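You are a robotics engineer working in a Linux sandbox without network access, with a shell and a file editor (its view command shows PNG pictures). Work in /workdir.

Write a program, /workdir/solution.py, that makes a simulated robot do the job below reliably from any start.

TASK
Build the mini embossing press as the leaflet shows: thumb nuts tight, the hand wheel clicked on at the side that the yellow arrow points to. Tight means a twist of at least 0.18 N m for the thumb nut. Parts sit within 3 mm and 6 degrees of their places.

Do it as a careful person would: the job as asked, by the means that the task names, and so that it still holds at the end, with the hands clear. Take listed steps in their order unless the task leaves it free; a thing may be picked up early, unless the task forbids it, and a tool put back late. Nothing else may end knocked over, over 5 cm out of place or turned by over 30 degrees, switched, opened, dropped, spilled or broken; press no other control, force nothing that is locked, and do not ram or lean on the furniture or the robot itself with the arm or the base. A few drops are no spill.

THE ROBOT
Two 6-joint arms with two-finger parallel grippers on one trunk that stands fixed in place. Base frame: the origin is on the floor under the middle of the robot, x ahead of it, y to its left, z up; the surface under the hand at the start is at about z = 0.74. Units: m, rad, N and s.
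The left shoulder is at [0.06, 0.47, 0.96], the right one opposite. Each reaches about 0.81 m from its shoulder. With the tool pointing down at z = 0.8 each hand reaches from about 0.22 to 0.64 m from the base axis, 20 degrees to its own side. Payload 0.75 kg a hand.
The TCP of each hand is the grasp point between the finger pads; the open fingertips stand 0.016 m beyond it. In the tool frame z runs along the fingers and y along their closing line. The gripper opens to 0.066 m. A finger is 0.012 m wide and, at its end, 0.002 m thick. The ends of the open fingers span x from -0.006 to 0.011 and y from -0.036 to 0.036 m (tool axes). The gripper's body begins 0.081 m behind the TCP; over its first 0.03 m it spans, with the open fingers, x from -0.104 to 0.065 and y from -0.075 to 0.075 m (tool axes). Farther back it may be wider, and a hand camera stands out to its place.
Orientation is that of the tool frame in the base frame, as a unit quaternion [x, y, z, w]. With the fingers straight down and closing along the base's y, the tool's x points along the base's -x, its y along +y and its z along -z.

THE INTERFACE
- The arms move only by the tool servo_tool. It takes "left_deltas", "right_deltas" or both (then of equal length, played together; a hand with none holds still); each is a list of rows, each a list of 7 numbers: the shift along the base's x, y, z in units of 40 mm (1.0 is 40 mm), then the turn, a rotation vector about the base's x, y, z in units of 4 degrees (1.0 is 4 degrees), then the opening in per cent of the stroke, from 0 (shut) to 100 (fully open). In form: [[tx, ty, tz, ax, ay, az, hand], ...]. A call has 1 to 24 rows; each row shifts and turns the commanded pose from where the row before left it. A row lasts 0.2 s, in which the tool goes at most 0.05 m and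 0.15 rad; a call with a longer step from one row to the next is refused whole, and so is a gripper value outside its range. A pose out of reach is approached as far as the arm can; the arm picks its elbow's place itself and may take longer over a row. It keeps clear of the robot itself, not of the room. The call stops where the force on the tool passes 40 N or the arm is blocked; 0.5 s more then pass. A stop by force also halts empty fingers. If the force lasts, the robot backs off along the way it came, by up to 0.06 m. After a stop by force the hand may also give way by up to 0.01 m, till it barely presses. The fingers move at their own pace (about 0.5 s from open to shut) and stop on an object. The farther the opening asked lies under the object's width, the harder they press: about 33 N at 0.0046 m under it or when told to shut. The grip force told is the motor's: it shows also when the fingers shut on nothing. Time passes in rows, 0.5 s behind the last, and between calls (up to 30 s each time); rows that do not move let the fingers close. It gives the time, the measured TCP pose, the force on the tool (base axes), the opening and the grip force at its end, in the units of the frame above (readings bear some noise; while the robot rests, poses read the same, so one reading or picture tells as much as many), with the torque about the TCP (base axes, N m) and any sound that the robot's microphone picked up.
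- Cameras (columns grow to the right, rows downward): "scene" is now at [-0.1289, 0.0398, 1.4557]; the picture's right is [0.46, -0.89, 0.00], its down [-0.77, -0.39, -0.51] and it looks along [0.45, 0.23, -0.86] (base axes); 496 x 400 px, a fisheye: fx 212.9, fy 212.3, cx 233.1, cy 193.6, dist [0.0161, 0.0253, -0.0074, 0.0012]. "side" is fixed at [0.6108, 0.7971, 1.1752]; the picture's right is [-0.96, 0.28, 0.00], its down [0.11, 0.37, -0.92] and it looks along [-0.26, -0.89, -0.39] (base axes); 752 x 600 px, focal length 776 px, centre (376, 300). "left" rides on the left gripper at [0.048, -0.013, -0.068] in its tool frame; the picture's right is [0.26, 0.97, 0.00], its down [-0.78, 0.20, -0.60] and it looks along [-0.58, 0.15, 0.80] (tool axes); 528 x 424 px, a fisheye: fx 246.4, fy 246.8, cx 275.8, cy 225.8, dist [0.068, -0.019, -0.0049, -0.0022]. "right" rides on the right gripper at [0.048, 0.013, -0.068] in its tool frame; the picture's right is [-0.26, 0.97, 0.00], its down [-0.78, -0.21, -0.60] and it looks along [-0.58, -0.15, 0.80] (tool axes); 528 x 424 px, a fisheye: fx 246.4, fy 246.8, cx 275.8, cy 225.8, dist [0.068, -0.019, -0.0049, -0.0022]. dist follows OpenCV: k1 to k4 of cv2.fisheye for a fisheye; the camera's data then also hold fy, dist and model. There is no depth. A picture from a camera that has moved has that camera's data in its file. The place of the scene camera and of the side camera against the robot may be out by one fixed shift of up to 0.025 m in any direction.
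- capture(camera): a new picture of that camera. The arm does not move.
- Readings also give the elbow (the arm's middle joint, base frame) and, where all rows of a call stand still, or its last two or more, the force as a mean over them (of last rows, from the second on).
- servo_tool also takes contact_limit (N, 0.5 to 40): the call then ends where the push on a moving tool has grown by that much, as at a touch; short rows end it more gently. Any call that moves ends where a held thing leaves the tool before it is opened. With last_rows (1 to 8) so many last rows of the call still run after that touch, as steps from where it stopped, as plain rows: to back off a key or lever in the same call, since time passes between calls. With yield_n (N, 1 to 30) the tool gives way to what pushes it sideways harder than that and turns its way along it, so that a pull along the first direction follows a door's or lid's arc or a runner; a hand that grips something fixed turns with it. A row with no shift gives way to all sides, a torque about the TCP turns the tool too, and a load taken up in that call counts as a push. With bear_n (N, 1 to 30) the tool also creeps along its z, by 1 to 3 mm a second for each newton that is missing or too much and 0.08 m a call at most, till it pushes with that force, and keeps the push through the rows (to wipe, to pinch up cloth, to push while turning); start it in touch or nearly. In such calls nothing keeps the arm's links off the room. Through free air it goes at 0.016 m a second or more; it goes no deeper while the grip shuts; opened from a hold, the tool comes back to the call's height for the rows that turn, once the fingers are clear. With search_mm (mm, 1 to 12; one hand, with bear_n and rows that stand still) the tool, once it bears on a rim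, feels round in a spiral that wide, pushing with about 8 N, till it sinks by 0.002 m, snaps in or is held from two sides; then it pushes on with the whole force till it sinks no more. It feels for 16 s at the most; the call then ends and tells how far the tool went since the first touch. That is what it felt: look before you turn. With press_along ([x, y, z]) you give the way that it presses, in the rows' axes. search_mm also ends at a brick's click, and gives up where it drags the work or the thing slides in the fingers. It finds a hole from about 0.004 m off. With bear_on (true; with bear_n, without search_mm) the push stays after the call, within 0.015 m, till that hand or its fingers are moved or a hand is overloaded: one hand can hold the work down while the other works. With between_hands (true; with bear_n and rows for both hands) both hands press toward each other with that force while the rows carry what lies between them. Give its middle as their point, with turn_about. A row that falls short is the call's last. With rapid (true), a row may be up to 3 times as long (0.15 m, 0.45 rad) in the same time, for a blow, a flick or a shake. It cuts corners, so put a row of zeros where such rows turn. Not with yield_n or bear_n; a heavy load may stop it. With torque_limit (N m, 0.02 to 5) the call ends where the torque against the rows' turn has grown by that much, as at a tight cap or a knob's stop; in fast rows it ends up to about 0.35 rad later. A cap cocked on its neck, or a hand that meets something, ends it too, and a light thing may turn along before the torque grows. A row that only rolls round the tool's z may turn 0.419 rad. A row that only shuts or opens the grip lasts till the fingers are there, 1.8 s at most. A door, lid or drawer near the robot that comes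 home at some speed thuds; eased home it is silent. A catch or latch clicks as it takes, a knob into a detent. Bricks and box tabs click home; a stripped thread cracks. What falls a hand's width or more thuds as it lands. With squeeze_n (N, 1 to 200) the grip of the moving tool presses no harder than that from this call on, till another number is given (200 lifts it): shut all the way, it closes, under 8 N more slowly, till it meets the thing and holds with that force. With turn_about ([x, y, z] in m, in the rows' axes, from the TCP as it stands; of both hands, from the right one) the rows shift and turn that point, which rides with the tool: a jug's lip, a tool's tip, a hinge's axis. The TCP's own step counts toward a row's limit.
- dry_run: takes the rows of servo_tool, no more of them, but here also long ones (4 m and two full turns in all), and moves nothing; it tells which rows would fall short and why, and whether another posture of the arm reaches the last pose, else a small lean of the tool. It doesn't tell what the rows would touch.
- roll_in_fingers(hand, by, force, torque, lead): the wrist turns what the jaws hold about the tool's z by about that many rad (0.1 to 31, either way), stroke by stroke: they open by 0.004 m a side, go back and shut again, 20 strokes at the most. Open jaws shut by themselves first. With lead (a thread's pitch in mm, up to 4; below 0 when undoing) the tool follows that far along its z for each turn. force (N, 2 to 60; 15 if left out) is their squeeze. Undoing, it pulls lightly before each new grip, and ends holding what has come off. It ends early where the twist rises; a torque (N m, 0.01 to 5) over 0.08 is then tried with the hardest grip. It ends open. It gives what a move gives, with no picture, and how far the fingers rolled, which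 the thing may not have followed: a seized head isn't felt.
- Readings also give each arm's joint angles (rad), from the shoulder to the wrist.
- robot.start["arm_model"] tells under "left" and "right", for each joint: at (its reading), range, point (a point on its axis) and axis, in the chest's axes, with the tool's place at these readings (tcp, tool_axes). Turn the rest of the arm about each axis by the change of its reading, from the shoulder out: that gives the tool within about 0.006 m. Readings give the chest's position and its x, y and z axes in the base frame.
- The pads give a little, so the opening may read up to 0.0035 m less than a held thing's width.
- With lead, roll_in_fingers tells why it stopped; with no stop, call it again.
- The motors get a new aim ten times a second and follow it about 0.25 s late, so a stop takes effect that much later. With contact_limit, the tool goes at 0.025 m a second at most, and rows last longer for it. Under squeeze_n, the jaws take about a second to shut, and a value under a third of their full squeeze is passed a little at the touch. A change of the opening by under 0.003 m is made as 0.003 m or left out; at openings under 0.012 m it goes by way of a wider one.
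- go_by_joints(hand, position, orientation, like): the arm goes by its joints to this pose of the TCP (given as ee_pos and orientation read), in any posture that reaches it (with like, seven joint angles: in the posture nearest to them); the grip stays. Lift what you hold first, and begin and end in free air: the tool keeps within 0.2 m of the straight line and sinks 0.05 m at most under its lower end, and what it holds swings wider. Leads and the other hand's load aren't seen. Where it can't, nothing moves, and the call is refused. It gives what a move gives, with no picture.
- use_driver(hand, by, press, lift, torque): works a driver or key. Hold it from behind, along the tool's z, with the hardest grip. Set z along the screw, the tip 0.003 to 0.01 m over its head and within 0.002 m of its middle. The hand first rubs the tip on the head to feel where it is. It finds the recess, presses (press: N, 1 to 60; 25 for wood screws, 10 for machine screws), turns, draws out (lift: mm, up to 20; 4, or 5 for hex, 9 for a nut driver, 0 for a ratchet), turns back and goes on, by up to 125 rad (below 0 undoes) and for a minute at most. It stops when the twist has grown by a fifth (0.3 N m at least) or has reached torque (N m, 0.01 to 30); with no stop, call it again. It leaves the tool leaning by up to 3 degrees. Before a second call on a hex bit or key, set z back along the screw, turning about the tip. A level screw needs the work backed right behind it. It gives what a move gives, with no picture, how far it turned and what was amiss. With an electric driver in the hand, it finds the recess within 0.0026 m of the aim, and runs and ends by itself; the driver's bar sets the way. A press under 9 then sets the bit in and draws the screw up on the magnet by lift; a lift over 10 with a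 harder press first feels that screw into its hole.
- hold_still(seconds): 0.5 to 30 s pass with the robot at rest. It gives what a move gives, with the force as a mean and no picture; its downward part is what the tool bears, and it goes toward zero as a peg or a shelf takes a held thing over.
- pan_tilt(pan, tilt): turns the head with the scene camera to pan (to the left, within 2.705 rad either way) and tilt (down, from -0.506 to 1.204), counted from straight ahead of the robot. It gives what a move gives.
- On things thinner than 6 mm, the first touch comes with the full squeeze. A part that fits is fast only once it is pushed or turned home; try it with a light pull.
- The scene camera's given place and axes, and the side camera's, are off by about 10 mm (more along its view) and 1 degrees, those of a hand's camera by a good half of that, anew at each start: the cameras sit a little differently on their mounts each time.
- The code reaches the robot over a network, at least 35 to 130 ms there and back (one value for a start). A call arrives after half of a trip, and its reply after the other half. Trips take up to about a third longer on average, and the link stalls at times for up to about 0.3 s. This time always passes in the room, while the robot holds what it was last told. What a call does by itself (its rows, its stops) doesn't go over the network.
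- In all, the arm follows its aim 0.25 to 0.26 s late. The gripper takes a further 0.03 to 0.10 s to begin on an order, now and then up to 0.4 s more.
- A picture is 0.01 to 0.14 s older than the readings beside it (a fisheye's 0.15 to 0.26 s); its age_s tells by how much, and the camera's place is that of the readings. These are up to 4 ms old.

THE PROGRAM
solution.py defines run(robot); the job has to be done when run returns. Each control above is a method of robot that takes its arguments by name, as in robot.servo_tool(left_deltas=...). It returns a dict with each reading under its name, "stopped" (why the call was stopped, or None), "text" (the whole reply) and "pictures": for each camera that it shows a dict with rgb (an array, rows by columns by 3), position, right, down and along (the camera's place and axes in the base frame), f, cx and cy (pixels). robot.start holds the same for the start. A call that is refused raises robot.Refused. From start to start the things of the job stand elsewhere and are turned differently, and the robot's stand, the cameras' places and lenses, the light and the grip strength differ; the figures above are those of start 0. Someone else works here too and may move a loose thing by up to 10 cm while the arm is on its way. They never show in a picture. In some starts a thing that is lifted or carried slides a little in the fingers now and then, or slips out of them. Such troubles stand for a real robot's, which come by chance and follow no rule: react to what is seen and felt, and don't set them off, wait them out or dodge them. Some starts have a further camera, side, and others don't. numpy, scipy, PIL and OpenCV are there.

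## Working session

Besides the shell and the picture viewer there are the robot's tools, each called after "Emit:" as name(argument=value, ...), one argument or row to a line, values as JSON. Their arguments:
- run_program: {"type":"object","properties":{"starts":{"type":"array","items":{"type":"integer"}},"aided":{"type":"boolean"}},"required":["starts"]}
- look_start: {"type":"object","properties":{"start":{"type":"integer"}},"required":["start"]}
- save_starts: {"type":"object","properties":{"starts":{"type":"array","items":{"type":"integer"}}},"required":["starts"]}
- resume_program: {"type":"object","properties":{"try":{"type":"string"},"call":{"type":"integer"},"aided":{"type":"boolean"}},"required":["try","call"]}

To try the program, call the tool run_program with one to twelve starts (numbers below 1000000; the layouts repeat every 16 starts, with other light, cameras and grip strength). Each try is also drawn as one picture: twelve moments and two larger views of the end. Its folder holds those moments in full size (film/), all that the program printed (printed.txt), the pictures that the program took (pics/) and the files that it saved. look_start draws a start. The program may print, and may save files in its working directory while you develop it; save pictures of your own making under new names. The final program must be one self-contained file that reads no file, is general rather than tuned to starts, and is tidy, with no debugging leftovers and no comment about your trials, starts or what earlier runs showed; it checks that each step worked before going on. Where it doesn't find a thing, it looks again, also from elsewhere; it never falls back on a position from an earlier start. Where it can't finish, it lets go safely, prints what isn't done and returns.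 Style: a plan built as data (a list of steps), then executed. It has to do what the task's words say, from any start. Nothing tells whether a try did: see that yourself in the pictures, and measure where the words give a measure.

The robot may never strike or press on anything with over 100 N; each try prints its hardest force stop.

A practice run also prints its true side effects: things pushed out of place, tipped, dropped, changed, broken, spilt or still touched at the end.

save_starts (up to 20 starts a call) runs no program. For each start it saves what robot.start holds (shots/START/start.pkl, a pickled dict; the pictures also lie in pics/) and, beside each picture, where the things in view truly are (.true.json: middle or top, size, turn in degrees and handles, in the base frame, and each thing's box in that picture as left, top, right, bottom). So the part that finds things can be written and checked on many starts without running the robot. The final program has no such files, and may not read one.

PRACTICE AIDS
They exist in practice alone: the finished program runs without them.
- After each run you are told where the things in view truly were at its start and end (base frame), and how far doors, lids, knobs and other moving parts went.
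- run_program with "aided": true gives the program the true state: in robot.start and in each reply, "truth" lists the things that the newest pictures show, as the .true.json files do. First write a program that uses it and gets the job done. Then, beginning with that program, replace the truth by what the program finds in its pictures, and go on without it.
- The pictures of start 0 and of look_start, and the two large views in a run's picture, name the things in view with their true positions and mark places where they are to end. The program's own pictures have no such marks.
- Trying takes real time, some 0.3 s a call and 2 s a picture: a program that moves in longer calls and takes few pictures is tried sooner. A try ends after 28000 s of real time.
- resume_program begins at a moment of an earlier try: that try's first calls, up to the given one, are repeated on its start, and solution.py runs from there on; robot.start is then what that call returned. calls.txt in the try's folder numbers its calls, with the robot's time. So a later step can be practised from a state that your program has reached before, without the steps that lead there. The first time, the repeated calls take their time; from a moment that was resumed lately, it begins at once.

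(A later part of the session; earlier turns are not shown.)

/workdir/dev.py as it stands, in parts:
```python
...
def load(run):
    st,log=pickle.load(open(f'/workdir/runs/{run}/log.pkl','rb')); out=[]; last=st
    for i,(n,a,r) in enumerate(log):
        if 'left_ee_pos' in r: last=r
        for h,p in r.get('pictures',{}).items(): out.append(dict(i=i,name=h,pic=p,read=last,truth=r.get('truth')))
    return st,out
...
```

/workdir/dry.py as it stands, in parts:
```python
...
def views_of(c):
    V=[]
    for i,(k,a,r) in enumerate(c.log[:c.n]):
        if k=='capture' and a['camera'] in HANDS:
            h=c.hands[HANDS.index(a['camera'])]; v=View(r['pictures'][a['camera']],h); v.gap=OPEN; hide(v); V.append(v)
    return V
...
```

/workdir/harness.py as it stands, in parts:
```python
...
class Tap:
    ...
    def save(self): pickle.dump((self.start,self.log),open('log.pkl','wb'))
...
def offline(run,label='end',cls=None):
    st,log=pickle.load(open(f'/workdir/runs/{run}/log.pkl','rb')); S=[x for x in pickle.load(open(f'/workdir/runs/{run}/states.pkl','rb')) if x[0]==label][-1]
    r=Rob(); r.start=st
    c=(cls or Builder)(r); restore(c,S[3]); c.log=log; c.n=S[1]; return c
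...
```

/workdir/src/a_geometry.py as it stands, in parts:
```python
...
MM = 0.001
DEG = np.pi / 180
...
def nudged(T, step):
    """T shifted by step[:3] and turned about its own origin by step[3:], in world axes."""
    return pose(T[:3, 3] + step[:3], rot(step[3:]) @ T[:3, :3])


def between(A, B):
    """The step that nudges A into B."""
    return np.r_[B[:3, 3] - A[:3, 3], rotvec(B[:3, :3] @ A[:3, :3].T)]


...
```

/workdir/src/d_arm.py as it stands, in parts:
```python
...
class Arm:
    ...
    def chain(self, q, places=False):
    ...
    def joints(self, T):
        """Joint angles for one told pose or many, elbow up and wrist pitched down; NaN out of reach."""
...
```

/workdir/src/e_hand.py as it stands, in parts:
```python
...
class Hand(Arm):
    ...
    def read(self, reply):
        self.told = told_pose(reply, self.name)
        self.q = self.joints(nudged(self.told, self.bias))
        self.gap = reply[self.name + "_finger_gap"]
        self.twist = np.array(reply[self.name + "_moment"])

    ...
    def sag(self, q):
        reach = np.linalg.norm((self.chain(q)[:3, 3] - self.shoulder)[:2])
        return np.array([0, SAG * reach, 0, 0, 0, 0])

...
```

```bash
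cd /workdir; awk '/^MARK 15/,/^MARK 17/' runs/021_start36/notes.txt | cut -c1-150 | grep -v trim | awk 'NR%2==1 || !/turn/'; echo; awk '/^MARK 15/,/^MARK 16/' runs/021_start35/notes.txt | cut -c1-150 | grep -v trim| awk 'NR%8==1 || !/turn/'
```

```text
MARK 15 875 1749.4 cpu 118 18:59
  measure 1 0.76 [0.76 0.82] [ 0.4  -0.98 -0.32] [ 0.03 -0.7   0.12] [-0.37 -0.61 -0.59]
  turn -2.577 0.022 [-0.28  0.2   0.15] 24.4 [ 0.47  0.27 10.6 ]
  turn -2.54 0.025 [-0.33  0.03  0.27] 24.4 [ 0.31  0.35 10.42]
  turn -2.504 0.029 [-0.36  0.07  0.23] 24.4 [ 0.05  0.22 10.31]
  turn -2.465 0.03 [-0.33  0.08  0.2 ] 24.3 [-0.06  0.31 10.2 ]
  turn -2.407 0.012 [-0.47  0.02  0.1 ] 23.9 [-0.45  0.32  9.9 ]
  turn -2.36 0.024 [-0.31  0.06  0.18] 23.8 [-0.78  0.39  9.72]
  turn -2.321 0.025 [-0.31  0.05  0.19] 23.8 [-0.9   0.49  9.64]
  turn -2.286 0.03 [-0.33  0.09  0.27] 23.8 [-1.23  0.18  9.53]
  turn -2.252 0.036 [-0.27  0.11  0.28] 23.8 [-1.19  0.23  9.41]
  turn -2.208 0.032 [-0.4   0.09  0.34] 23.8 [-1.32  0.31  9.24]
  turn -2.17 0.034 [-0.21  0.02  0.31] 23.8 [-1.2   0.24  9.24]
  turn -2.134 0.039 [-0.17 -0.01  0.35] 23.8 [-1.29  0.3   9.14]
MARK 16 909 1798.7 cpu 119 19:02
  measure 1 0.79 [0.82 0.79] [-0.22 -0.44  0.22] [ 0.48  0.47 -0.01] [ 0.2  -0.26  0.64]
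  turn 2.58 -0.03 [0.04 0.34 0.23] 24.4 [ 1.45  0.34 11.26]
  turn 2.544 -0.034 [0.01 0.17 0.24] 24.4 [ 1.47  0.28 11.26]
  turn 2.503 -0.033 [-0.08 -0.24  0.29] 24.4 [ 1.42  0.19 11.11]
  turn 2.459 -0.029 [-0.08 -0.19  0.24] 24.4 [ 1.19  0.21 11.09]
  turn 2.415 -0.025 [0.1  0.26 0.23] 24.4 [ 0.98  0.22 11.05]
  turn 2.37 -0.02 [-0.08  0.07  0.17] 24.4 [ 0.86  0.38 11.23]
  turn 2.331 -0.021 [-0.21 -0.13  0.18] 24.3 [ 0.88  0.15 11.15]
  turn 2.284 -0.014 [0.19 0.31 0.1 ] 24.2 [ 0.52  0.37 10.94]
  turn 2.202 -0.012 [-0.05 -0.16  0.14] 23.8 [-0.03  0.22 10.79]
  turn 2.169 -0.019 [0.14 0.29 0.13] 23.8 [-0.04  0.31 10.66]
  turn 2.135 -0.025 [0.17 0.19 0.18] 23.8 [ 0.08  0.37 10.44]
  turn 2.1 -0.03 [0.22 0.27 0.24] 23.8 [ 0.05  0.26 10.43]
  turn 2.061 -0.031 [0.15 0.15 0.33] 23.9 [ 0.15  0.3  10.3 ]
  turn 2.021 -0.032 [0.27 0.3  0.27] 23.9 [ 0.2   0.37 10.19]
  turn 1.984 -0.034 [0.25 0.22 0.28] 24.1 [ 0.36  0.19 10.  ]
  turn 1.948 -0.039 [0.25 0.25 0.35] 24.1 [0.35 0.17 9.98]
MARK 17 952 1859.6 cpu 120 19:05

MARK 15 942 1910.2 cpu 182 19:06
  measure 1 0.58 [0.58 0.81] [0.6  0.09 0.05] [ 0.2  -0.11 -0.11] [-0.08  0.7  -1.24]
  turn -2.32 0.001 [ 0.23  0.06 -0.02] 24.1 [ 1.63  0.01 10.17]
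  turn -1.997 -0.002 [-0.18  0.32 -0.02] 24.1 [ 1.7  -0.05 10.05]
  turn -1.693 -0.005 [ 0.07 -0.15  0.1 ] 24.1 [ 1.82 -0.13  9.73]
  turn -1.366 -0.013 [ 0.01 -0.04  0.07] 24.1 [ 1.71 -0.21  9.89]
  turn -1.04 -0.018 [-0.03  0.    0.  ] 24.1 [ 1.55 -0.26  9.76]
  turn -0.717 -0.022 [-0.18  0.22  0.09] 24.1 [ 1.14 -0.23  9.53]
  turn -0.391 -0.027 [0.18 0.25 0.03] 24.1 [ 0.74 -0.17  9.4 ]
  turn -0.059 -0.039 [0.45 0.16 0.02] 24.1 [0.58 0.13 9.37]
  turn 0.26 -0.039 [0.15 0.04 0.02] 24.1 [0.79 0.32 9.34]
  turn 0.586 -0.045 [ 0.36 -0.02  0.09] 24.1 [0.59 0.63 9.14]
  turn 0.898 -0.037 [ 0.38 -0.09  0.06] 24.1 [0.84 1.31 9.12]
  turn 1.197 -0.036 [ 0.3  -0.19  0.04] 24.1 [1.16 1.54 9.24]
  turn 1.512 -0.03 [0.27 0.02 0.01] 24.1 [1.45 1.46 8.91]
  turn 1.809 -0.008 [ 0.01 -0.17  0.07] 24.1 [2.1  1.48 8.73]
  turn 2.131 -0.01 [-0.19  0.25  0.  ] 24.1 [2.57 1.22 8.55]
  turn 2.431 -0.01 [ 0.15 -0.04  0.06] 24.1 [3.07 0.71 8.37]
  measure 1 0.57 [0.57 0.77] [-0.09 -0.92  0.4 ] [-0.05 -0.1   0.34] [-3.51 -0.19  0.18]
  turn -2.536 -0.004 [-0.05  0.04 -0.03] 23.8 [ 0.22  0.36 12.31]
  turn -2.212 -0.008 [-0.04  0.1   0.02] 23.8 [ 0.12  0.3  12.08]
  turn -1.885 -0.015 [-0.11  0.08  0.  ] 24.1 [ 0.25  0.3  12.05]
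  turn -1.557 -0.023 [-0.05  0.15  0.01] 24.1 [ 0.29  0.24 11.92]
  turn -1.225 -0.035 [-0.13  0.41 -0.02] 24.1 [ 0.29 -0.03 11.78]
  turn -0.903 -0.037 [-0.04  0.14  0.04] 24.1 [ 0.18 -0.12 11.46]
  turn -0.576 -0.044 [0.31 0.2  0.03] 24.1 [ 0.05 -0.25 11.25]
  turn -0.254 -0.046 [0.03 0.28 0.03] 24.1 [-0.   -0.4  11.14]
  turn 0.058 -0.058 [ 0.02  0.34 -0.01] 24.1 [-0.15 -0.54 10.84]
  turn 0.381 -0.06 [ 0.04  0.21 -0.03] 24.1 [-0.37 -0.52 10.65]
  turn 0.693 -0.052 [0.07 0.15 0.03] 24.1 [-0.58 -0.49 10.47]
  turn 1.012 -0.052 [-0.13  0.06  0.04] 23.8 [-0.57 -0.65 10.51]
  turn 1.315 -0.035 [ 0.3  -0.33  0.1 ] 23.8 [-0.84 -0.49 10.27]
  turn 1.63 -0.03 [-0.01  0.11  0.06] 23.8 [-0.95 -0.27 10.09]
  turn 1.942 -0.021 [-0.31  0.11  0.03] 23.8 [-0.62  0.04  9.6 ]
  turn 2.239 -0.019 [-0.11  0.21  0.01] 23.8 [-0.59  0.26  9.42]
  turn 2.547 -0.007 [-0.3   0.09  0.06] 23.8 [-0.54  0.14  9.24]
  measure 1 0.6 [0.6  0.74] [ 0.85  0.24 -1.23] [-0.32 -0.81  0.22] [-0.12  0.7  -0.34]
  turn -2.413 0.004 [-0.05  0.1  -0.03] 24.1 [ 0.68  0.36 11.56]
  turn -2.088 -0.001 [-0.32  0.28 -0.03] 23.8 [ 0.75  0.54 11.44]
  turn -1.759 -0.01 [-0.42  0.24 -0.01] 23.8 [ 0.78  0.73 11.28]
  turn -1.432 -0.017 [-0.4   0.36  0.01] 24.1 [ 1.01  0.59 11.25]
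  turn -1.107 -0.022 [-0.34  0.4   0.02] 24.1 [ 1.2   0.61 11.09]
  turn -0.779 -0.03 [-0.27  0.17  0.05] 24.1 [ 1.52  0.45 11.06]
  turn -0.447 -0.042 [ 0.21 -0.03  0.01] 24.1 [ 1.5   0.13 10.92]
  turn -0.144 -0.045 [0.17 0.14 0.04] 24.1 [ 1.45 -0.16 10.83]
  turn 0.176 -0.045 [0.39 0.16 0.11] 24.1 [ 1.22 -0.39 10.73]
  turn 0.481 -0.05 [ 0.36 -0.01  0.05] 24.1 [ 0.86 -0.51 10.35]
  turn 0.775 -0.044 [ 0.2  -0.12  0.03] 24.1 [ 0.62 -0.55 10.29]
  turn 1.096 -0.045 [ 0.17  0.17 -0.01] 24.1 [ 0.35 -0.63 10.02]
  turn 1.362 -0.031 [ 0.32 -0.38  0.08] 23.8 [ 0.28 -0.74  9.86]
  turn 1.658 -0.026 [-0.02 -0.18  0.11] 23.8 [-0.   -0.83  9.72]
  turn 1.941 -0.01 [0.01 0.1  0.05] 23.8 [-0.13 -0.6   9.53]
  turn 2.145 0.006 [-0.08  0.2   0.14] 23.8 [-0.27 -0.54  9.37]
  turn 2.291 0.02 [-0.07 -0.17  0.29] 23.8 [-0.42 -0.36  9.29]
  turn 2.44 0.031 [ 0.07 -0.28  0.3 ] 23.8 [-0.69 -0.21  9.09]
MARK 16 1377 2429.6 cpu 184 19:46
```

```bash
cd /workdir; cat > t54.py <<'E'
from dev import *
for run in sys.argv[1:]:
    S=pickle.load(open(f'runs/{run}/states.pkl','rb')); o=[]; last=None
    for label,n,t,s in S:
        T=[T for k,T,c in s['things'] if k=='base'][0]; v=np.r_[T[:2,3]/MM,np.degrees(np.arctan2(T[1,0],T[0,0]))]
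        if last is None or np.abs(v-last).max()>2: o.append(f'{label}:{v[0]:.0f},{v[1]:.0f},{v[2]:.0f}'); last=v
    print(run,' '.join(o))
E
python t54.py 021_start{34,35,36,37,38,39,40,42,45}
```

```text
021_start34 1:534,-70,0 2:434,-109,3 12:431,-110,2 16:428,-110,2 end:428,-112,4
021_start35 1:485,-71,-0 2:382,-88,-0 13:380,-90,-2 16:376,-89,-1 17:380,-90,-1
021_start36 1:482,32,0 2:404,5,1 9:402,5,1 11:404,5,2 13:402,2,0
021_start37 1:540,85,0 2:438,115,-3 13:424,124,-9 15:444,112,-19 end:446,111,-19
021_start38 1:486,32,0
021_start39 1:485,37,1 2:381,13,0 9:378,13,0 10:381,13,1 14:378,14,0 19:381,11,0
021_start40 1:434,-72,-0 2:390,-91,1 13:388,-93,1 end:372,-112,-13
021_start42 1:428,35,0 2:392,17,1 15:444,9,47
021_start45 1:485,-73,0 2:380,-80,-0 16:376,-82,-1 17:378,-82,-1
```

```bash
cd /workdir; awk '/^MARK 14/,/^MARK 15/' runs/021_start42/notes.txt | cut -c1-170 | grep -v -E "trim|swoop|locate"
```

```text
MARK 14 663 1442.0 cpu 94 18:49
STEP nut (27, 48, 95.5) ['right0', 'left0'] 2.16 1442 663
  gap 23.8 25.6
STEP nut (27, 48, 95.5) ['left0'] 0.22 1479 682
TROUBLE the nut is not where it should be 685      self.take(hops[0])     ~~~~~~~~~^^^^^^^^^   File "solution.py", line 1841, in take     self.pinch(hop)     ~~~~~~~~~~^^
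  lacking {'nut': 1}
  lacking {} 14
STEP nut (27, 48, 95.5) ['right0', 'left0'] 2.08 1573 724
  gap 24.1 25.6
STEP nut (27, 48, 95.5) ['left0'] 0.24 1624 744
  gap 24.5 25.6
  measure 1 0.65 [0.75 0.65] [-0.03  0.02  0.08] [0.01 0.   0.  ] [0.11 1.17 0.02]
  measure 1 0.73 [0.77 0.73] [-0.07  0.49 -0.62] [-1.16 -0.25  0.01] [-0.37 -0.37  0.21]
   dip [-0.71 -0.53  4.54] [ 1.29  0.28 -0.19]
  pulled [0.01 0.01 0.62]
  measure 8 0.67 [0.77 0.67] [ 8.29 -3.46 -2.22] [ 0.53 -0.67 -0.01] [ 7.62 -3.97 -0.81]
  stroke [-0.43  1.78  1.97] [ 1.27 -2.25 10.18] [-0.14 -0.25  0.05] 24.5 -2.6
  measure 13 0.05 [0.03 0.33] [-0.34 -0.38  2.72] [-0.39  0.59 -0.01] [-3.49 -3.37  0.9 ]
TROUBLE the nut is not where it should be on the press 782 ^^^^^^^   File "solution.py", line 2198, in screw_on     self.run_down(hand, hop.source.part, step)     ~~~~~~~
  lacking {}
  lacking {} 14
  measure 1 0.77 [0.78 0.77] [ 0.15 -0.23 -0.08] [0.23 0.06 0.  ] [-0.18 -0.14 -0.33]
  stroke [-0.64  0.07  4.67] [-1.38  0.63  4.02] [-0.15 -0.11  0.07] 24.1 -2.59
  measure 1 0.74 [0.74 0.81] [-0.34  0.29 -0.1 ] [-0.56 -0.28  0.  ] [0.3  0.48 0.32]
  stroke [-0.42  0.44  3.32] [0.86 0.04 9.44] [0.18 0.25 0.03] 24.5 -2.58
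  measure 1 0.72 [0.72 0.75] [-0.7  -0.45  0.51] [-0.5  -0.04  0.  ] [-0.11 -0.33 -0.04]
  stroke [-0.64  0.01  3.25] [-0.69  0.47  9.42] [ 0.06 -0.01  0.02] 24.8 -2.58
  measure 1 0.73 [0.73 0.74] [-0.35 -0.43  0.04] [-0.68 -0.08  0.  ] [ 0.18 -0.03  0.19]
  stroke [-0.66  0.01  2.32] [-0.38  0.31  8.26] [-0.09 -0.23  0.07] 24.8 -2.58
  measure 1 0.73 [0.73 0.75] [-0.33 -0.52 -0.01] [-0.22 -0.47 -0.  ] [ 0.02 -0.16 -0.2 ]
  stroke [-0.51 -0.12  1.75] [-0.33  0.27  7.06] [0.24 0.08 0.03] 24.1 -2.58
  measure 1 0.72 [0.72 0.72] [-0.14  0.08 -0.16] [-0.77 -0.09  0.01] [ 0.29  0.57 -0.  ]
  stroke [-0.57 -0.    0.73] [-0.51  0.17 11.01] [0.13 0.32 0.03] 24.1 -2.58
  measure 1 0.73 [0.73 0.73] [-0.5  -1.    0.08] [-0.27 -0.64 -0.  ] [-0.33 -0.53  0.02]
   STOPPED 884 stopped in row 8 (left hand): the torque grew by the amount asked; the commanded pose is now the measured one
  stroke [-0.53  0.13 -0.08] [ 2.05 -0.31  7.1 ] [ 0.2   0.22 -0.07] 24.5 1.3
  measure 1 0.75 [0.75 0.83] [-0.69  0.41 -0.22] [ 0.4  -0.54 -0.  ] [ 0.26  0.47 -0.19]
  seated [-0.42 -0.09  0.27] [ 0.35 -0.45  0.1 ]
MARK 15 888 1942.4 cpu 121 19:05
```

```bash
cd /workdir; cat lg.py; python lg.py 021_start42 758 784 left
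```

```text
import pickle,numpy as np,sys
np.set_printoptions(precision=3,suppress=True,linewidth=200)
st,log=pickle.load(open(f'runs/{sys.argv[1]}/log.pkl','rb')); a0,a1=int(sys.argv[2]),int(sys.argv[3]); h=sys.argv[4]
for i,e in enumerate(log):
    if a0<=i<=a1 and e and e[0]!='capture':
        n,a,r=e
        print(i,{k[:7]:(len(v) if isinstance(v,list) else v) for k,v in a.items()},np.array(r[h+'_ee_pos'])*1000,round(r[h+'_joint angles'][6],2),np.array(r[h+'_moment']),np.array(r[h+'_wrist_force']),r[h+'_finger_gap'],r[h+'_grip_force'],round(r['t'],1))
758 {'left_de': 4} [418.9  59.7 885.5] 2.59 [ 0.22  0.1  -0.04] [ 11.5 -12.1  -2.1] 0.0245 33.0 1660.1
759 {'left_de': 6} [421.4  58.4 889.9] 2.58 [ 0.17  0.17 -0.01] [ 11.5 -12.6  -1.5] 0.0245 33.0 1662.1
761 {'left_de': 14} [422.5  58.  887.9] 2.59 [ 0.24  0.1  -0.03] [ 1.  -1.4  2.6] 0.0245 33.1 1666.1
762 {'left_de': 14} [422.5  57.5 885.6] 2.58 [ 0.26  0.14 -0.02] [ 0.8 -0.7  2.8] 0.0245 33.1 1669.7
763 {'left_de': 9} [420.9  57.2 880.4] 2.58 [-0.05 -0.18  0.04] [-0.3  0.2  6.1] 0.0245 33.4 1672.3
764 {'left_de': 24, 'rapid': True} [421.9  58.7 879.4] -2.55 [0.15 0.25 0.03] [ 4.  -3.9  3.8] 0.0245 33.2 1677.9
765 {'left_de': 1, 'rapid': True} [421.8  58.8 879.4] -2.61 [-0.12 -0.26  0.05] [-2.9  2.1  0.7] 0.0245 32.8 1679.4
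766 {'left_de': 8} [422.1  58.9 880.4] -2.62 [ 0.48  0.04 -0.03] [ 14.8 -15.3  -4. ] 0.0245 33.0 1681.8
767 {'left_de': 4} [422.4  59.1 880.3] -2.63 [ 0.72 -0.05 -0.02] [ 11.6 -12.5   2.1] 0.0248 32.9 1683.4
768 {'left_de': 2, 'squeeze': 200} [420.6  60.1 876.9] -2.63 [ 0.23  0.13 -0.04] [ 8.8 -7.4 -0.6] 0.0367 0.1 1684.8
769 {'left_de': 16, 'rapid': True} [403.1  38.3 889.4] 2.58 [ 0.11 -0.13 -0.31] [  0.5 -10.1   4.2] 0.0364 0.1 1688.7
771 {'left_de': 6} [411.8  36.1 887.5] 2.56 [-0.26 -0.14 -0.05] [-10.    3.7   2.4] 0.0364 0.1 1692.0
772 {'left_de': 6} [434.7  65.7 872.4] 2.56 [-0.17 -0.15  0.03] [-3.9 -0.7  2.8] 0.0371 1.6 1694.0
773 {'left_de': 6} [434.1  63.5 872.5] 2.57 [ 0.23  0.15 -0.09] [-0.4 -1.   2.4] 0.0371 0.8 1695.9
774 {'left_de': 6} [434.2  59.3 877.6] 2.57 [ 0.14  0.13 -0.04] [-2.7  2.   1.2] 0.0367 0.0 1697.9
775 {'left_de': 2, 'squeeze': 14} [429.3  55.  877.4] 2.57 [ 0.27  0.12 -0.04] [ 0.7 -3.5  3.1] 0.0245 12.4 1699.7
776 {'left_de': 4} [429.5  54.9 877.2] 2.57 [ 0.18  0.3  -0.03] [ 2.7 -5.2 10.9] 0.0245 12.9 1701.2
777 {'left_de': 15, 'rapid': True, 'torque_': 0.1} [427.9  53.7 876.2] -2.61 [-0.14 -0.25  0.05] [-9.6  8.5  2.1] 0.0245 13.2 1705.8
778 {'left_de': 4} [428.1  53.8 876.5] -2.61 [ 0.39  0.03 -0.07] [  9.2 -10.3   2.3] 0.0245 12.5 1707.5
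779 {'left_de': 2, 'squeeze': 200} [427.8  53.7 876.6] -2.61 [ 0.08 -0.07 -0.01] [ 5.8 -5.1 -0.6] 0.0374 0.0 1708.8
780 {'left_de': 16, 'rapid': True} [409.2  35.5 883.2] 2.47 [ 0.06 -0.66 -1.34] [-9.   2.9 -4.1] 0.0378 1.6 1712.8
782 {'left_de': 3} [409.   35.3 883.7] 2.48 [ 0.32  0.04 -1.33] [  8.8 -15.7  -1.5] 0.0374 1.6 1715.7
783 {'left_de': 2, 'squeeze': 200} [430.3  53.8 884.9] 2.61 [-0.25 -0.11  0.02] [ 1.7 -1.3 -3.7] 0.0497 0.2 1717.0
784 {'left_de': 7} [429.3  53.9 934.6] 2.62 [-0.21 -0.16  0.03] [ 2.6 -2.  -4.4] 0.0497 0.0 1719.2
```

```bash
cd /workdir; cat > pv.py <<'E'
# pv.py run i j k ... : montage of the pictures of these calls
import pickle,sys,numpy as np,cv2
from PIL import Image
st,log=pickle.load(open(f'runs/{sys.argv[1]}/log.pkl','rb')); ims=[]
for i in map(int,sys.argv[2:]):
    while log[i][0]!='capture': i+=1
    p=list(log[i][2]['pictures'].values())[0]; im=np.ascontiguousarray(np.array(p['rgb'],np.uint8)[::-1,::-1]); cv2.putText(im,f"{i} {log[i][1]['camera']}",(3,16),0,0.55,(255,255,0),1,cv2.LINE_AA); ims.append(cv2.resize(im,(528,424)))
cols=min(len(ims),3 if len(ims)!=4 else 2); W=np.zeros((424*((len(ims)+cols-1)//cols),528*cols,3),np.uint8)
for n,im in enumerate(ims): W[n//cols*424:n//cols*424+424,n%cols*528:n%cols*528+528]=im
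Image.fromarray(W).save('v/a.png')
E
python pv.py 021_start42 760 770 781
```

```text
(no output)
```

View /workdir/v/a.png

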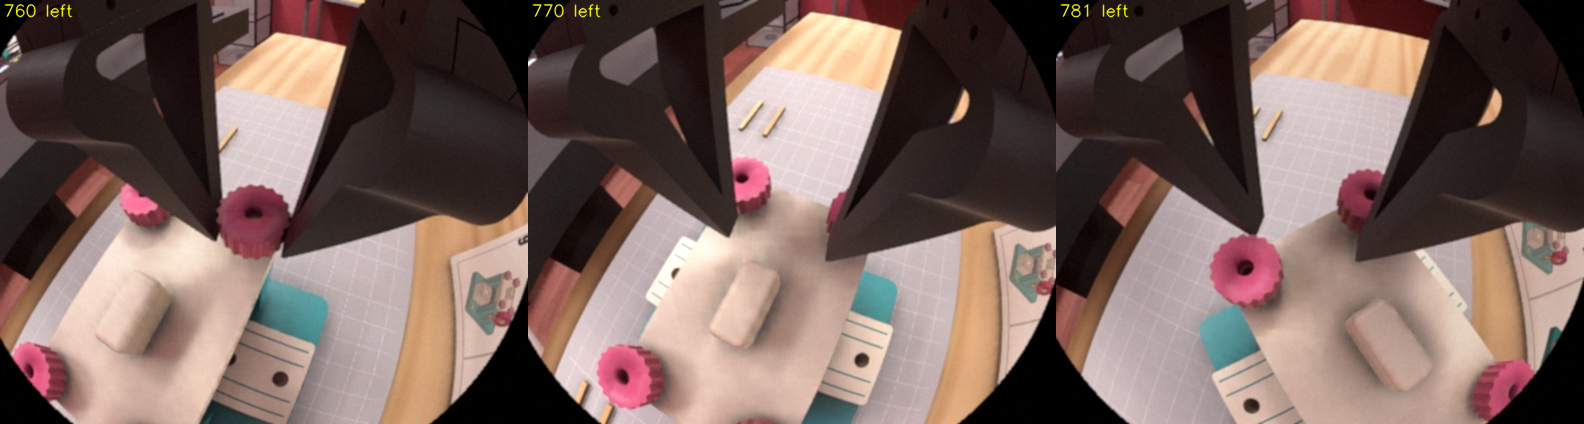

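```bash
cd /workdir; ls runs | grep -E "^01[789]|^020"; grep -l roll_in x*.py runs/*/solution.py | head; for r in runs/017* runs/018*; do echo $r; grep -c roll_in $r/calls.txt; done; cat runs/017*/notes.txt | grep -v -E "trim|swoop" | cut -c1-200 | head -40
```

```text
017_start11
018_start11
019_start11
020_start11
runs/015_start0/solution.py
runs/015_start11/solution.py
runs/015_start13/solution.py
runs/015_start15/solution.py
runs/015_start8/solution.py
runs/016_start0/solution.py
runs/016_start11/solution.py
runs/016_start15/solution.py
runs/016_start6/solution.py
runs/017_start11
0
runs/018_start11
0
MARK 11 417 859.5 cpu 2 16:41
STEP nut (-27, -48, 95.5) ['right0'] 0.43 860 417
  locate nut 0.87 0.87 [-0.17  0.08  0.88] [-0.75 -0.42  0.  ] False
  locate nut 0.86 0.86 [ 0.22 -0.06 -0.07] [-0.56  0.49 -0.01] False
  gap 24.2 25.6
  locate nut 0.74 0.74 [0.34 0.72 0.8 ] [ 0.76 -0.25  0.01] False
  locate nut 0.73 0.73 [ 0.2  -0.12  0.06] [ 0.31 -1.44 -0.  ] False
  measure [0.62 0.73] [-0.23  0.04 -0.26] [-0.02  0.04 -0.  ] [-0.15 -0.12 -0.73]
  measure [0.62 0.71] [ 0.47 -0.05  0.62] [-0.03  0.17 -0.  ] [0.15 0.01 0.19]
   dip [ 0.85 -0.09  6.23] [ 0.66 -2.35 -0.03]
  rolled [0.95 0.76 4.73] [-0.15  0.22  0.02]
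  pulled [-3.84 -1.02  5.75]
  stroke 5.5 [-3.33  0.23 18.37] [-0.21  0.12  0.06] 24.2 0.013736413776948453
  stroke 4.6 [-3.13  0.25 18.89] [-0.19  0.21  0.07] 24.4 0.004511699279684311
   STOPPED 457 stopped in row 7 (right hand): the held thing left the tool; the commanded pose is now the measured one
TROUBLE stopped in row 7 (right hand): the held thing left the tool; the commanded pose is now the measured one 457  step, step.travel * MM - PITCH)     ~~~~~~~~~~~~~^^^^^^^^^^^^^^^^^^^^^^^^^^^^^^^^^^
Traceback (most recent call last):
  File "solution.py", line 2312, in run
    cell.perform(step)
    ~~~~~~~~~~~~^^^^^^
  File "solution.py", line 2252, in perform
    return self.attempt(step)
           ~~~~~~~~~~~~^^^^^^
  File "solution.py", line 2244, in attempt
    return getattr(self, step.action)(hops[0], step)
           ~~~~~~~~~~~~~~~~~~~~~~~~~~^^^^^^^^^^^^^^^
  File "solution.py", line 2154, in screw_on
    self.run_down(hand, step, step.travel * MM - PITCH)
    ~~~~~~~~~~~~~^^^^^^^^^^^^^^^^^^^^^^^^^^^^^^^^^^^^^^
  File "solution.py", line 2139, in run_down
    self.roll(hand, WRIST_TURN, sink * (height > 0))
    ~~~~~~~~~^^^^^^^^^^^^^^^^^^^^^^^^^^^^^^^^^^^^^^^
  File "solution.py", line 2106, in roll
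    self.play({hand: hand.rows(path, 2.9)}, 0, rapid=True)
    ~~~~~~~~~^^^^^^^^^^^^^^^^^^^^^^^^^^^^^^^^^^^^^^^^^^^^^
  File "solution.py", line 1222, in play
    raise Trouble(reply["stopped"])
<run_path>.Trouble: stopped in row 7 (right hand): the held thing left the tool; the commanded pose is now the measured one

MARK end 457 957.4 cpu 4 16:44
```

```bash
cd /workdir; for s in 34 35 37 39 40 45; do echo == $s; awk '/^MARK 11/,/^MARK 15/' runs/021_start$s/notes.txt | grep -E "stroke|STEP nut|seated|TROUBLE" | sed -E 's/ +/ /g; s/\[ /[/g; s/ \]/]/g' | awk '/STEP/{printf "\n%s %s ",$6,$7} /stroke/{gsub(/[][]/,""); printf "%.1f/%.0f/%.2f ",$4,$7,$10} /seated/{gsub(/[][]/,""); printf "=> %.1f",$4} /TROUB/{printf " TR "}'; echo; done
```

```text
== 34

['right0'] 0.44 4.7/6/0.10 3.6/9/0.09 2.8/7/0.04 1.8/5/0.03 => 0.8
['right1'] 0.41 3.5/10/0.05 2.5/7/0.06 2.1/6/-0.01 => 1.9
['right0'] 0.62 1.7/4/-0.05 => 1.7
['left12', 'right1'] 
['right1'] 0.73 0.6/6/0.06 -0.1/6/0.04 -0.6/6/-0.09 => 1.4
== 35

['right0'] 0.43 4.4/5/0.09 4.7/10/0.06 3.5/10/0.03 2.5/5/0.00 => 0.9
['right0'] 0.35 3.1/9/0.05 3.2/8/0.07 1.8/11/0.07 0.5/8/0.10 -0.6/11/0.07 -1.3/10/0.03 -1.1/13/-0.18 => -0.2
['right0'] 0.53 5.4/9/0.02 4.6/10/0.04 4.0/10/0.06 2.9/8/0.04 1.9/6/0.00 => 0.9
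['left6', 'right1'] 
['right1'] 0.63 3.5/10/0.02 2.7/12/0.05 1.8/9/0.06 0.9/11/0.05 0.1/13/0.03 -0.8/12/0.04 -1.4/10/-0.14 => -1.6
== 37

['left0'] 0.34 4.7/10/0.07 4.3/7/0.03 3.5/6/0.02 2.5/6/0.02 1.6/10/0.06 0.4/7/0.05 0.0/10/-0.09 => 0.4
['left0'] 0.75 3.3/6/0.04 2.3/8/0.02 1.8/6/0.02 1.7/6/0.07 0.8/9/-0.07  TR 1.3/6/0.04 0.6/8/-0.02  TR 0.1/8/0.05 0.1/11/-0.18 => 1.1
['right6', 'left0'] 
['left0'] 0.63 4.9/8/0.04 4.5/9/0.04 3.6/6/0.08 2.6/1/-0.02 => 2.6
['right24', 'left1'] 
['left1'] 0.55 5.5/1/0.06  TR 3.8/9/0.02 3.2/8/0.05 2.6/7/0.01 1.7/7/0.04 1.2/7/0.02 -0.1/10/-0.21 => -0.1
== 39

['right1'] 0.48  TR 
['right0'] 0.31 5.1/9/0.06 4.1/8/0.04 4.0/11/0.01 3.0/9/0.02 1.6/9/0.03 1.0/8/0.02 -0.0/10/-0.14 => -0.0
['right0'] 0.54 5.7/8/0.02 4.7/11/0.03 4.1/10/0.03 3.2/7/0.03 2.5/9/0.02 1.5/11/0.01 0.7/7/-0.04 => 0.2
['left0'] 0.37 5.0/1/0.01 4.4/7/0.08 3.6/7/0.06 2.8/5/-0.01 => 2.0
['right36', 'left30', 
['left36', 'left0'] 
['left0'] 0.3 4.6/11/0.07 3.8/10/0.00 3.1/8/0.04 2.1/10/0.10 1.4/8/0.00 0.5/13/0.04 -0.1/12/-0.04 => 0.1
== 40

['right0'] 0.46 5.3/10/0.04 4.5/11/-0.02 3.7/9/0.04 2.9/8/0.07 1.2/9/0.05 0.8/12/-0.16 => -0.3
['right0'] 0.38 4.3/9/-0.01 3.8/9/0.04 2.9/8/0.01 2.4/10/0.06 1.5/7/-0.05 => 1.1
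['right0'] 0.57 4.0/10/0.07 3.0/4/-0.03 => 3.5
['right0'] 0.97 2.3/11/0.05 3.0/8/0.03 2.4/10/0.03 0.4/8/0.10 -1.6/9/-0.15 => 1.3
== 45

['right0'] 0.47 3.6/8/0.01 3.8/9/0.09 2.5/5/0.02 => 0.5
['right1'] 0.46 2.2/10/0.03 1.1/9/0.04 0.9/8/0.08 0.1/5/-0.03 => 1.2
['right1'] 0.4 2.0/11/0.11 1.3/10/0.05 1.9/8/0.12 -0.5/11/0.06 -1.5/7/-0.11 => -0.6
['left6', 'right1'] 
['right1'] 0.6 3.4/8/0.04 2.7/9/0.06 2.2/9/0.08 1.4/8/0.03 1.1/11/0.07 0.0/8/-0.07 -0.9/11/-0.13 => -1.8
```

```bash
cd /workdir; cat > t55.py <<'E'
import pickle,numpy as np,sys
np.set_printoptions(precision=1,suppress=True,linewidth=200)
for s in (34,35,36,37,39,40,42,45):
    st,log=pickle.load(open(f'runs/021_start{s}/log.pkl','rb')); R=[]
    for i,e in enumerate(log):
        if e and e[1].get('squeeze_n')==14:
            h='left' if 'left_deltas' in e[1] else 'right'
            j=i-1
            while log[j][0]!='servo_tool': j-=1
            seq=[j,i,i+1]; k=i+2
            while 'torque_limit' in log[k+1][1]: k+=1
            seq+=[k,k+1,k+2,k+3]
            if any(log[m][0]!='servo_tool' for m in seq) or log[k][2]['stopped']: continue
            P=np.array([log[m][2][h+'_ee_pos'] for m in seq])*1000
            F=[log[m][2][h+'_wrist_force'][2] for m in seq]
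            R.append(np.r_[np.diff(P[:,2]),np.linalg.norm(np.diff(P[:,:2],axis=0),axis=1),F[2],F[3]])
    R=np.array(R); print(s,len(R),'dz close,lean,roll,ease,open,back',R[:,:6].mean(0),R[:,:6].std(0),'dxy',R[:,6:12].mean(0),'Fz',R[:,12:].mean(0))
E
python t55.py
```

```text
34 7 dz close,lean,roll,ease,open,back [ 0.3 -0.6 -3.6 -0.   0.2  3.6] [0.4 0.8 1.4 0.2 0.4 1.9] dxy [0.9 0.3 0.9 0.2 1.  1.1] Fz [9.1 2.1]
35 19 dz close,lean,roll,ease,open,back [ 0.6 -0.3 -2.2  0.2  1.6 -3.8] [1.2 0.3 1.2 0.1 1.7 3.6] dxy [0.9 0.2 1.  0.2 0.9 1.5] Fz [9.4 6.7]
36 24 dz close,lean,roll,ease,open,back [ 0.4 -0.5 -2.3  0.1  1.1 -0.2] [0.8 0.5 1.  0.1 1.5 4.5] dxy [0.7 0.3 0.9 0.2 0.5 1.4] Fz [8.6 5. ]
37 21 dz close,lean,roll,ease,open,back [ 0.  -0.4 -3.6  0.1  0.4  0.5] [1.  0.4 1.8 0.1 1.4 3.7] dxy [1.1 0.3 1.6 0.2 0.5 1.9] Fz [9.3 4.9]
39 20 dz close,lean,roll,ease,open,back [ 0.8 -0.5 -2.6  0.2  1.5 -2.1] [1.1 0.7 1.2 0.3 1.5 4.6] dxy [0.9 0.3 1.3 0.2 1.  1.3] Fz [8.3 6.8]
40 14 dz close,lean,roll,ease,open,back [ 0.3 -0.3 -2.3  0.1  1.2  0.4] [0.3 0.3 0.6 0.1 1.7 4.5] dxy [1.  0.3 1.2 0.2 0.9 1.8] Fz [7.8 5.2]
42 24 dz close,lean,roll,ease,open,back [ 0.3 -0.5 -2.3  0.2  0.1 -0.9] [0.8 0.4 1.7 0.1 1.3 3.5] dxy [1.  0.2 0.8 0.3 0.7 2.7] Fz [8.6 6. ]
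45 14 dz close,lean,roll,ease,open,back [ 0.1 -0.2 -2.2  0.1  1.3 -0.6] [0.6 0.1 0.7 0.2 1.6 3.4] dxy [0.7 0.2 0.9 0.2 0.8 1.5] Fz [9.6 6.2]
```

```bash
cd /workdir; grep -n -A14 "def finger_shape" src/b_shapes.py; cat > t56.py <<'E'
from dev import *
def commands(run,label):
    c=offline(run,label); C={h.name:h.chain(h.aim) for h in c.hands}; out={}
    for i in range(c.n,len(c.log)):
        k,a,r=c.log[i]
        if k!='servo_tool': continue
        for h in c.hands:
            h.read(r)
            rows=a.get(h.name+'_deltas')
            if rows:
                for row in rows: C[h.name]=nudged(C[h.name],np.r_[np.array(row[:3])*.04,np.array(row[3:6])*4*DEG])
                if r['stopped']: C[h.name]=h.chain(h.q)
                out[i]=(h,h.joints(C[h.name]),h.q.copy())
    return c,out
if __name__=='__main__':
  np.set_printoptions(precision=1)
  for s in (34,35,36,37,39,40,42,45):
    c,A=commands(f'021_start{s}',11); B={'left':[],'right':[]}; S={'left':[],'right':[]}
    for i,(h,aim,q) in A.items():
        k,a,r=c.log[i]; rows=a[h.name+'_deltas']
        if a.get('rapid') and len(rows)>10 and not r['stopped']:
            (B if r[h.name+'_finger_gap']>0.03 else S)[h.name].append((q-aim-h.sag(q))*1000)
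    for n in B:
        if len(B[n])>3: print(s,n,len(B[n]),'back',np.mean(B[n],0),np.std(B[n],0),'stroke',np.mean(S[n],0),np.std(S[n],0))
E
OMP_NUM_THREADS=1 python t56.py
```

```text
150:def finger_shape():
151-    """The finger on the tool's +y side, with the gripper shut."""
152-    s = Shape("black", 4)
153-    cuts = ((16, -1, 9.5, 0, 2), (0, -6.5, 12, 1.7, 9), (-20, -14, 16, 3.7, 17), (-38, -21, 22, 5.1, 25.5),
154-            (-52, -26, 30, 6.1, 27), (-74, -22, 22, 7.5, 27))
155-    for end, root in zip(cuts, cuts[1:]):
156-        s.taper(root, end)
157-    return s.done()
158-
159-
160-def palm_shape():
161-    """The left gripper behind its fingers; the right one is its mirror image."""
162-    s = Shape("black", 12)
163-    for low, high in (((-19, -76, -98), (19, 76, -74)), ((-38, -22, -132), (14, 22, -86)),
164-                      ((-114, -23, -135), (-38, 23, -95)), ((19, -29, -92), (62, -3, -72)),
34 right 14 back [ -5.1   6.1 -55.7  10.5  65.5  -9.5] [ 5.5 13.1 31.1 18.5 22.2 17.1] stroke [  6.6  -3.8 -46.3 -15.4  47.5   0.6] [ 3.  14.6 28.3  7.5 26.  10. ]
35 right 26 back [ -7.4  -1.6 -17.8  21.1  25.9 -18.1] [ 1.8  6.9  6.1  4.1  7.5 11.5] stroke [ -5.5  -1.9 -58.    9.9  59.6 -21.2] [ 4.6  8.9 18.7  8.6 12.1 12.2]
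36 left 14 back [  5.6   2.9 -19.3 -12.9  18.4  13.8] [ 1.2  3.6 14.8  9.3  8.9 14.2] stroke [  5.8  -2.3 -48.7  -8.8  41.6  25.3] [ 3.4 13.1 41.6 10.1 34.2 17. ]
36 right 14 back [ -2.5   2.8 -26.8  12.5  27.5  -8.4] [ 2.9  8.2 41.5 10.1 31.1 11.8] stroke [ -0.2   4.3 -56.3  -0.2  52.3 -14. ] [ 3.1 21.5 52.8  6.1 41.8  7. ]
37 left 26 back [ -1.   -0.5 -16.8 -14.9  28.4   9.1] [10.4 22.7 66.  12.5 50.6 23.1] stroke [ -6.4  -3.1 -36.2   0.3  41.3  10.5] [ 8.4 31.3 85.5 14.5 63.3 18.8]
39 left 13 back [  4.8   1.2 -31.5 -19.7  33.6  13.5] [ 5.   8.5 25.4 11.6 29.9 11.5] stroke [  1.5   0.1 -62.2 -13.5  60.5  21.3] [ 5.6 10.  20.1 11.9 19.6  6.6]
39 right 14 back [ -8.5  -1.6 -32.9  19.7  32.8 -16.8] [4.  8.9 9.4 1.9 4.4 6.3] stroke [ -7.7   3.5 -76.5  13.4  75.4 -26.5] [ 5.9 13.1 22.1  2.   7.4  5. ]
40 right 20 back [ -5.4   1.9 -33.4   6.5  32.7  -5.8] [ 9.5  4.7 18.1 14.9 29.2 18.1] stroke [ -8.1  -3.2 -49.7   8.1  40.5 -19.1] [12.9 16.  35.  20.5 25.8 12.8]
42 left 15 back [ 10.   -0.4 -17.2 -10.   18.5  -5.2] [19.5 17.7 38.6 12.9 27.7 32.7] stroke [  2.   -8.3 -35.1  -4.5  38.3  15.6] [ 4.1 22.4 50.9  3.5 44.   8. ]
42 right 14 back [  2.7   4.3 -23.5  -8.   25.7   3.3] [ 5.  13.2 32.1 16.4 23.8 11.9] stroke [  1.1 -17.8 -17.4  -4.6  16.7 -10.1] [ 2.3 16.7 38.1  5.5 31.   8.9]
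45 right 23 back [ -7.1  -1.5 -29.9  11.7  31.2  -5.7] [ 3.9  9.7 14.   9.9 22.3  8.2] stroke [ -4.4   5.7 -72.8   3.3  68.7 -12.4] [ 9.  16.6 26.1 14.9  9.6 12. ]
```

```bash
cd /workdir; cat > t57.py <<'E'
from t56 import *
np.set_printoptions(precision=1)
c,A=commands('021_start35',11)
S=pickle.load(open('runs/021_start35/states.pkl','rb'))
for label,n,t,s in S[9:16]:
    print(label,n,[((h['q']-h['aim'])*1000) for h in s['hands']], (lambda i:(A[i][2]-A[i][1])*1000)(max(i for i in A if i<n)) if n>c.n else '')
for i in range(597,660):
    if i in A:
        h,aim,q=A[i]; k,a,r=c.log[i]
        print(i,{k[:7]:(len(v) if isinstance(v,list) else v) for k,v in a.items()},(q-aim-h.sag(q))*1000,between(h.chain(aim),h.chain(q))[:3]*1000,round(q[5],2),r[h.name+'_finger_gap'])
E
OMP_NUM_THREADS=1 python t57.py | cut -c1-190
```

```text
10 563 [array([  7.7,  22.6, -22.6,  -5.5,  29.6,   7.1]), array([ -1.5,  51.5, -32.1,  -4.1,  47.9,   4.7])] 
11 597 [array([  2.3,   9.6,  -8.4, -22.3,  15.2,  18.1]), array([ -8.1,  41.8, -17.6,  19.3,  31.9, -10.8])] 
12 657 [array([ 17. ,  21.4, -14.3, -11.7,  18.9,  16.6]), array([-2.8, 21.4,  1.7, -4.6,  4. , -6.9])] [-2.8 21.6  0.8 -5.   5.2 -6.8]
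13 749 [array([ 16.6,  21.1, -14.7, -11.7,  19.6,  16.2]), array([ -2.9,  19.7,   7.7,   0.3,  -3.3, -19.9])] [ -2.8  20.4   7.1  -0.9  -2.7 -19.6]
14 825 [array([ 16.6,  21.1, -14.7, -11.7,  19.6,  16.2]), array([-0.4, 25.7,  1. , -2.3, -0.9, -2.4])] [ 0.4 25.6  1.2 -3.3 -1.2 -0.8]
15 942 [array([ 20.8,  23.8, -13.8, -11.6,  16. ,  21.1]), array([ -1.5,  25.4,  -0.1,   2.2,   1.6, -18.1])] [ -0.8  24.5   1.    1.5   1.  -16.8]
16 1377 [array([ 20.8,  23.7, -14.1, -11.6,  16.4,  21.1]), array([ -8.8,  42.3, -46. ,  29.3,  70.6, -39. ])] [ -8.8  42.5 -46.4  29.3  71.3 -38.9]
597 {'left_de': 22} [ 17.8  19.5 -20.9  -9.6  16.   14.9] [ 2.5 -4.2 -3. ] -0.08 0.0661
598 {'right_d': 14} [ -7.8 -20.3 -17.8  31.5  29.3 -29.6] [0.  1.3 4.3] -1.97 0.0322
600 {'right_d': 5} [ -6.  -22.5  -1.1  22.6  20.9 -18.3] [-3.1 -1.4  1.6] -2.03 0.0322
602 {'right_d': 6} [ -5.8 -24.4  -8.2  27.6  23.4 -27.3] [-1.   0.9  4. ] -2.07 0.0322
603 {'right_d': 6} [ -4.1 -21.5 -10.1  27.3  26.8 -29.6] [-1.7  1.1  3.1] -2.07 0.0322
604 {'right_d': 2, 'squeeze': 200} [ -5.5 -21.1 -10.   31.4  26.1 -31.9] [-1.7  1.1  2.9] -2.07 0.0244
605 {'right_d': 6} [ -7.5   1.5   3.5  32.6  18.1 -29.1] [-7.7 -3.4 -9.5] -2.07 0.0244
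607 {'right_d': 16} [ -5.  -14.5  -7.5  17.2  31.9  -2.6] [-3.5 -2.9 -0.7] -2.58 0.0244
610 {'right_d': 4} [ -4.2  14.9 -29.8  17.7  43.1  -7.1] [-1.8 -0.3 -7.9] -2.61 0.0244
611 {'right_d': 6} [ -9.3  14.2 -28.9  20.   39.1 -11.8] [-0.1 -1.2 -7.7] -2.61 0.0244
613 {'right_d': 14} [ -8.7 -11.4 -28.9  15.8  42.2 -11.9] [ 1.1 -0.5  3.8] -2.61 0.0244
614 {'right_d': 14} [ -7.2  -8.9 -29.5  16.9  38.5 -10.4] [0.9 0.6 2.8] -2.6 0.0244
615 {'right_d': 14} [ -8.9  -7.6 -33.9  17.4  43.  -12.1] [1.7 0.5 3.4] -2.61 0.0244
616 {'right_d': 10} [ -7.9 -14.8 -32.1  18.1  41.3 -11.3] [1.6 1.2 6.1] -2.61 0.0244
617 {'right_d': 24, 'rapid': True} [  1.5 -11.5 -32.6 -10.3  40.2   1.8] [2.4 0.8 4.9] 2.56 0.0241
618 {'right_d': 1, 'rapid': True} [  1.4  -8.3 -37.9  -9.6  47.4  -3.5] [2.4 0.9 4.9] 2.61 0.0241
619 {'right_d': 8} [  0.1  26.7 -15.8   9.1  35.5   5.3] [ -4.6  -3.3 -16.9] 2.63 0.0241
620 {'right_d': 3} [ -2.2   7.2 -29.1   8.6  39.9   1.4] [-0.6 -0.3 -4.5] 2.64 0.0244
621 {'right_d': 2, 'squeeze': 200} [ -3.    6.5 -27.4   3.9  37.7   4. ] [ 0.3 -1.1 -4.6] 2.64 0.0372
622 {'right_d': 16, 'rapid': True} [ -5.6  -2.9 -12.9  19.2  37.9  -6.6] [-3.6 -3.3 -4.4] -2.61 0.0372
624 {'right_d': 6} [ -5.1  -3.1 -14.6  17.7  41.7 -11.8] [-3.7 -3.4 -4.1] -2.62 0.0372
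625 {'right_d': 6} [ -3.4  -3.7 -24.8  17.4  38.6 -11.6] [-1.7  0.2 -0.8] -2.62 0.0372
626 {'right_d': 2, 'squeeze': 14} [ -5.5  -3.9 -23.1  19.1  35.8 -10.5] [-1.2 -0.2 -1.2] -2.62 0.0246
627 {'right_d': 4} [ -5.7 -21.3 -27.6  19.1  43.6 -10.7] [-0.2  0.8  7.7] -2.62 0.0246
628 {'right_d': 16, 'rapid': True, 'torque_': 0.1} [  3.   -9.  -23.9  -4.5  33.1   0.6] [0.  0.6 1.4] 2.62 0.0244
629 {'right_d': 3} [ -0.8  -1.6 -22.9   9.4  40.7  -4.9] [-2.1 -1.  -2.3] 2.63 0.0244
630 {'right_d': 2, 'squeeze': 200} [  0.8  -1.4 -22.7   0.2  40.1   0.9] [-1.3 -1.5 -2.3] 2.63 0.0372
631 {'right_d': 16, 'rapid': True} [ -5.8  -8.9 -18.8  19.3  37.1 -10.1] [-1.8 -1.4 -0.2] -2.61 0.0372
633 {'right_d': 4} [ -4.3  16.6 -16.9  10.4  33.3  -7.2] [ -2.5  -3.1 -12.1] -2.65 0.0372
634 {'right_d': 6} [-12.7  17.  -19.2  22.5  37.7 -13.9] [ -1.3  -4.3 -11.7] -2.65 0.0372
635 {'right_d': 2, 'squeeze': 14} [-10.8  16.5 -20.7  20.7  40.9 -15.5] [ -1.8  -4.  -11.1] -2.65 0.0244
636 {'right_d': 4} [ -9.9 -16.8 -33.2  17.8  51.7 -13.2] [ 1.3 -0.5  7.3] -2.65 0.0244
637 {'right_d': 16, 'rapid': True, 'torque_': 0.1} [  0.5 -14.4 -29.4  -8.6  44.6   2.4] [ 1.4 -0.5  5.3] 2.62 0.0244
638 {'right_d': 3} [ -2.7   3.1 -25.5   1.9  43.4   7.5] [-0.5 -2.3 -3.7] 2.64 0.0244
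639 {'right_d': 2, 'squeeze': 200} [ -1.5   3.3 -25.8  -0.3  43.9   6.8] [-0.6 -2.2 -3.7] 2.63 0.0372
640 {'right_d': 16, 'rapid': True} [ -4.8  -4.6 -13.5  16.3  32.5   0.5] [-2.6 -2.2 -3.6] -2.61 0.0372
642 {'right_d': 6} [ -4.2  -4.  -15.4  17.3  39.5 -13.2] [-3.4 -2.6 -3.4] -2.62 0.0372
643 {'right_d': 2, 'squeeze': 14} [ -3.8  -4.8 -14.4  17.5  36.7  -4.5] [-3.4 -2.2 -3.3] -2.62 0.0244
644 {'right_d': 4} [ -5.6 -22.4 -24.6  20.7  45.  -10.2] [-1.1  0.2  7.3] -2.62 0.0241
645 {'right_d': 16, 'rapid': True, 'torque_': 0.1} [  4.  -15.2 -26.6  -5.2  44.9   1.2] [-0.7  0.2  4.8] 2.62 0.0244
646 {'right_d': 3} [  1.3  -1.1 -20.5   2.5  44.    9.4] [-2.8 -2.3 -3.2] 2.64 0.0244
647 {'right_d': 2, 'squeeze': 200} [  2.6  -1.5 -20.3  -0.1  42.6   4.7] [-2.7 -2.  -3. ] 2.64 0.0372
648 {'right_d': 16, 'rapid': True} [ -6.4  -5.8 -18.9  21.2  41.8  -5.6] [-2.6 -2.3 -1.7] -2.61 0.0372
650 {'right_d': 2, 'squeeze': 14} [ -6.7  -6.9 -18.2  20.2  34.7 -13.5] [-1.6 -1.5 -1.4] -2.62 0.0241
651 {'right_d': 4} [ -6.1 -24.1 -29.2  18.7  48.3 -17.6] [0.1 0.4 9.2] -2.62 0.0241
652 {'right_d': 16, 'rapid': True, 'torque_': 0.1} [  0.  -20.1   0.    0.    0.    0. ] [ 0. -0.  0.] -0.97 0.0241
653 {'right_d': 3} [ 0.9 -0.2  0.  -2.3  0.2  2. ] [-1.1 -1.3 -8.9] -0.97 0.0241
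654 {'right_d': 2, 'squeeze': 200} [-0.1 -2.  -0.8  0.2  0.8 -0.3] [-0.9 -1.1 -7.9] -0.97 0.0372
655 {'right_d': 6} [-2.8  1.5  0.8 -5.   5.2 -6.8] [ 0.1 -3.3 -9.9] -0.98 0.0372
657 {'right_d': 19} [ -5.5 -22.9 -16.5  24.6  23.5 -16.9] [0.1 1.7 4.4] -2.38 0.0372
659 {'right_d': 5} [ -7.1 -22.   -5.9  20.5  22.1 -17.7] [-1.9 -1.5  1.4] -2.41 0.0372
```

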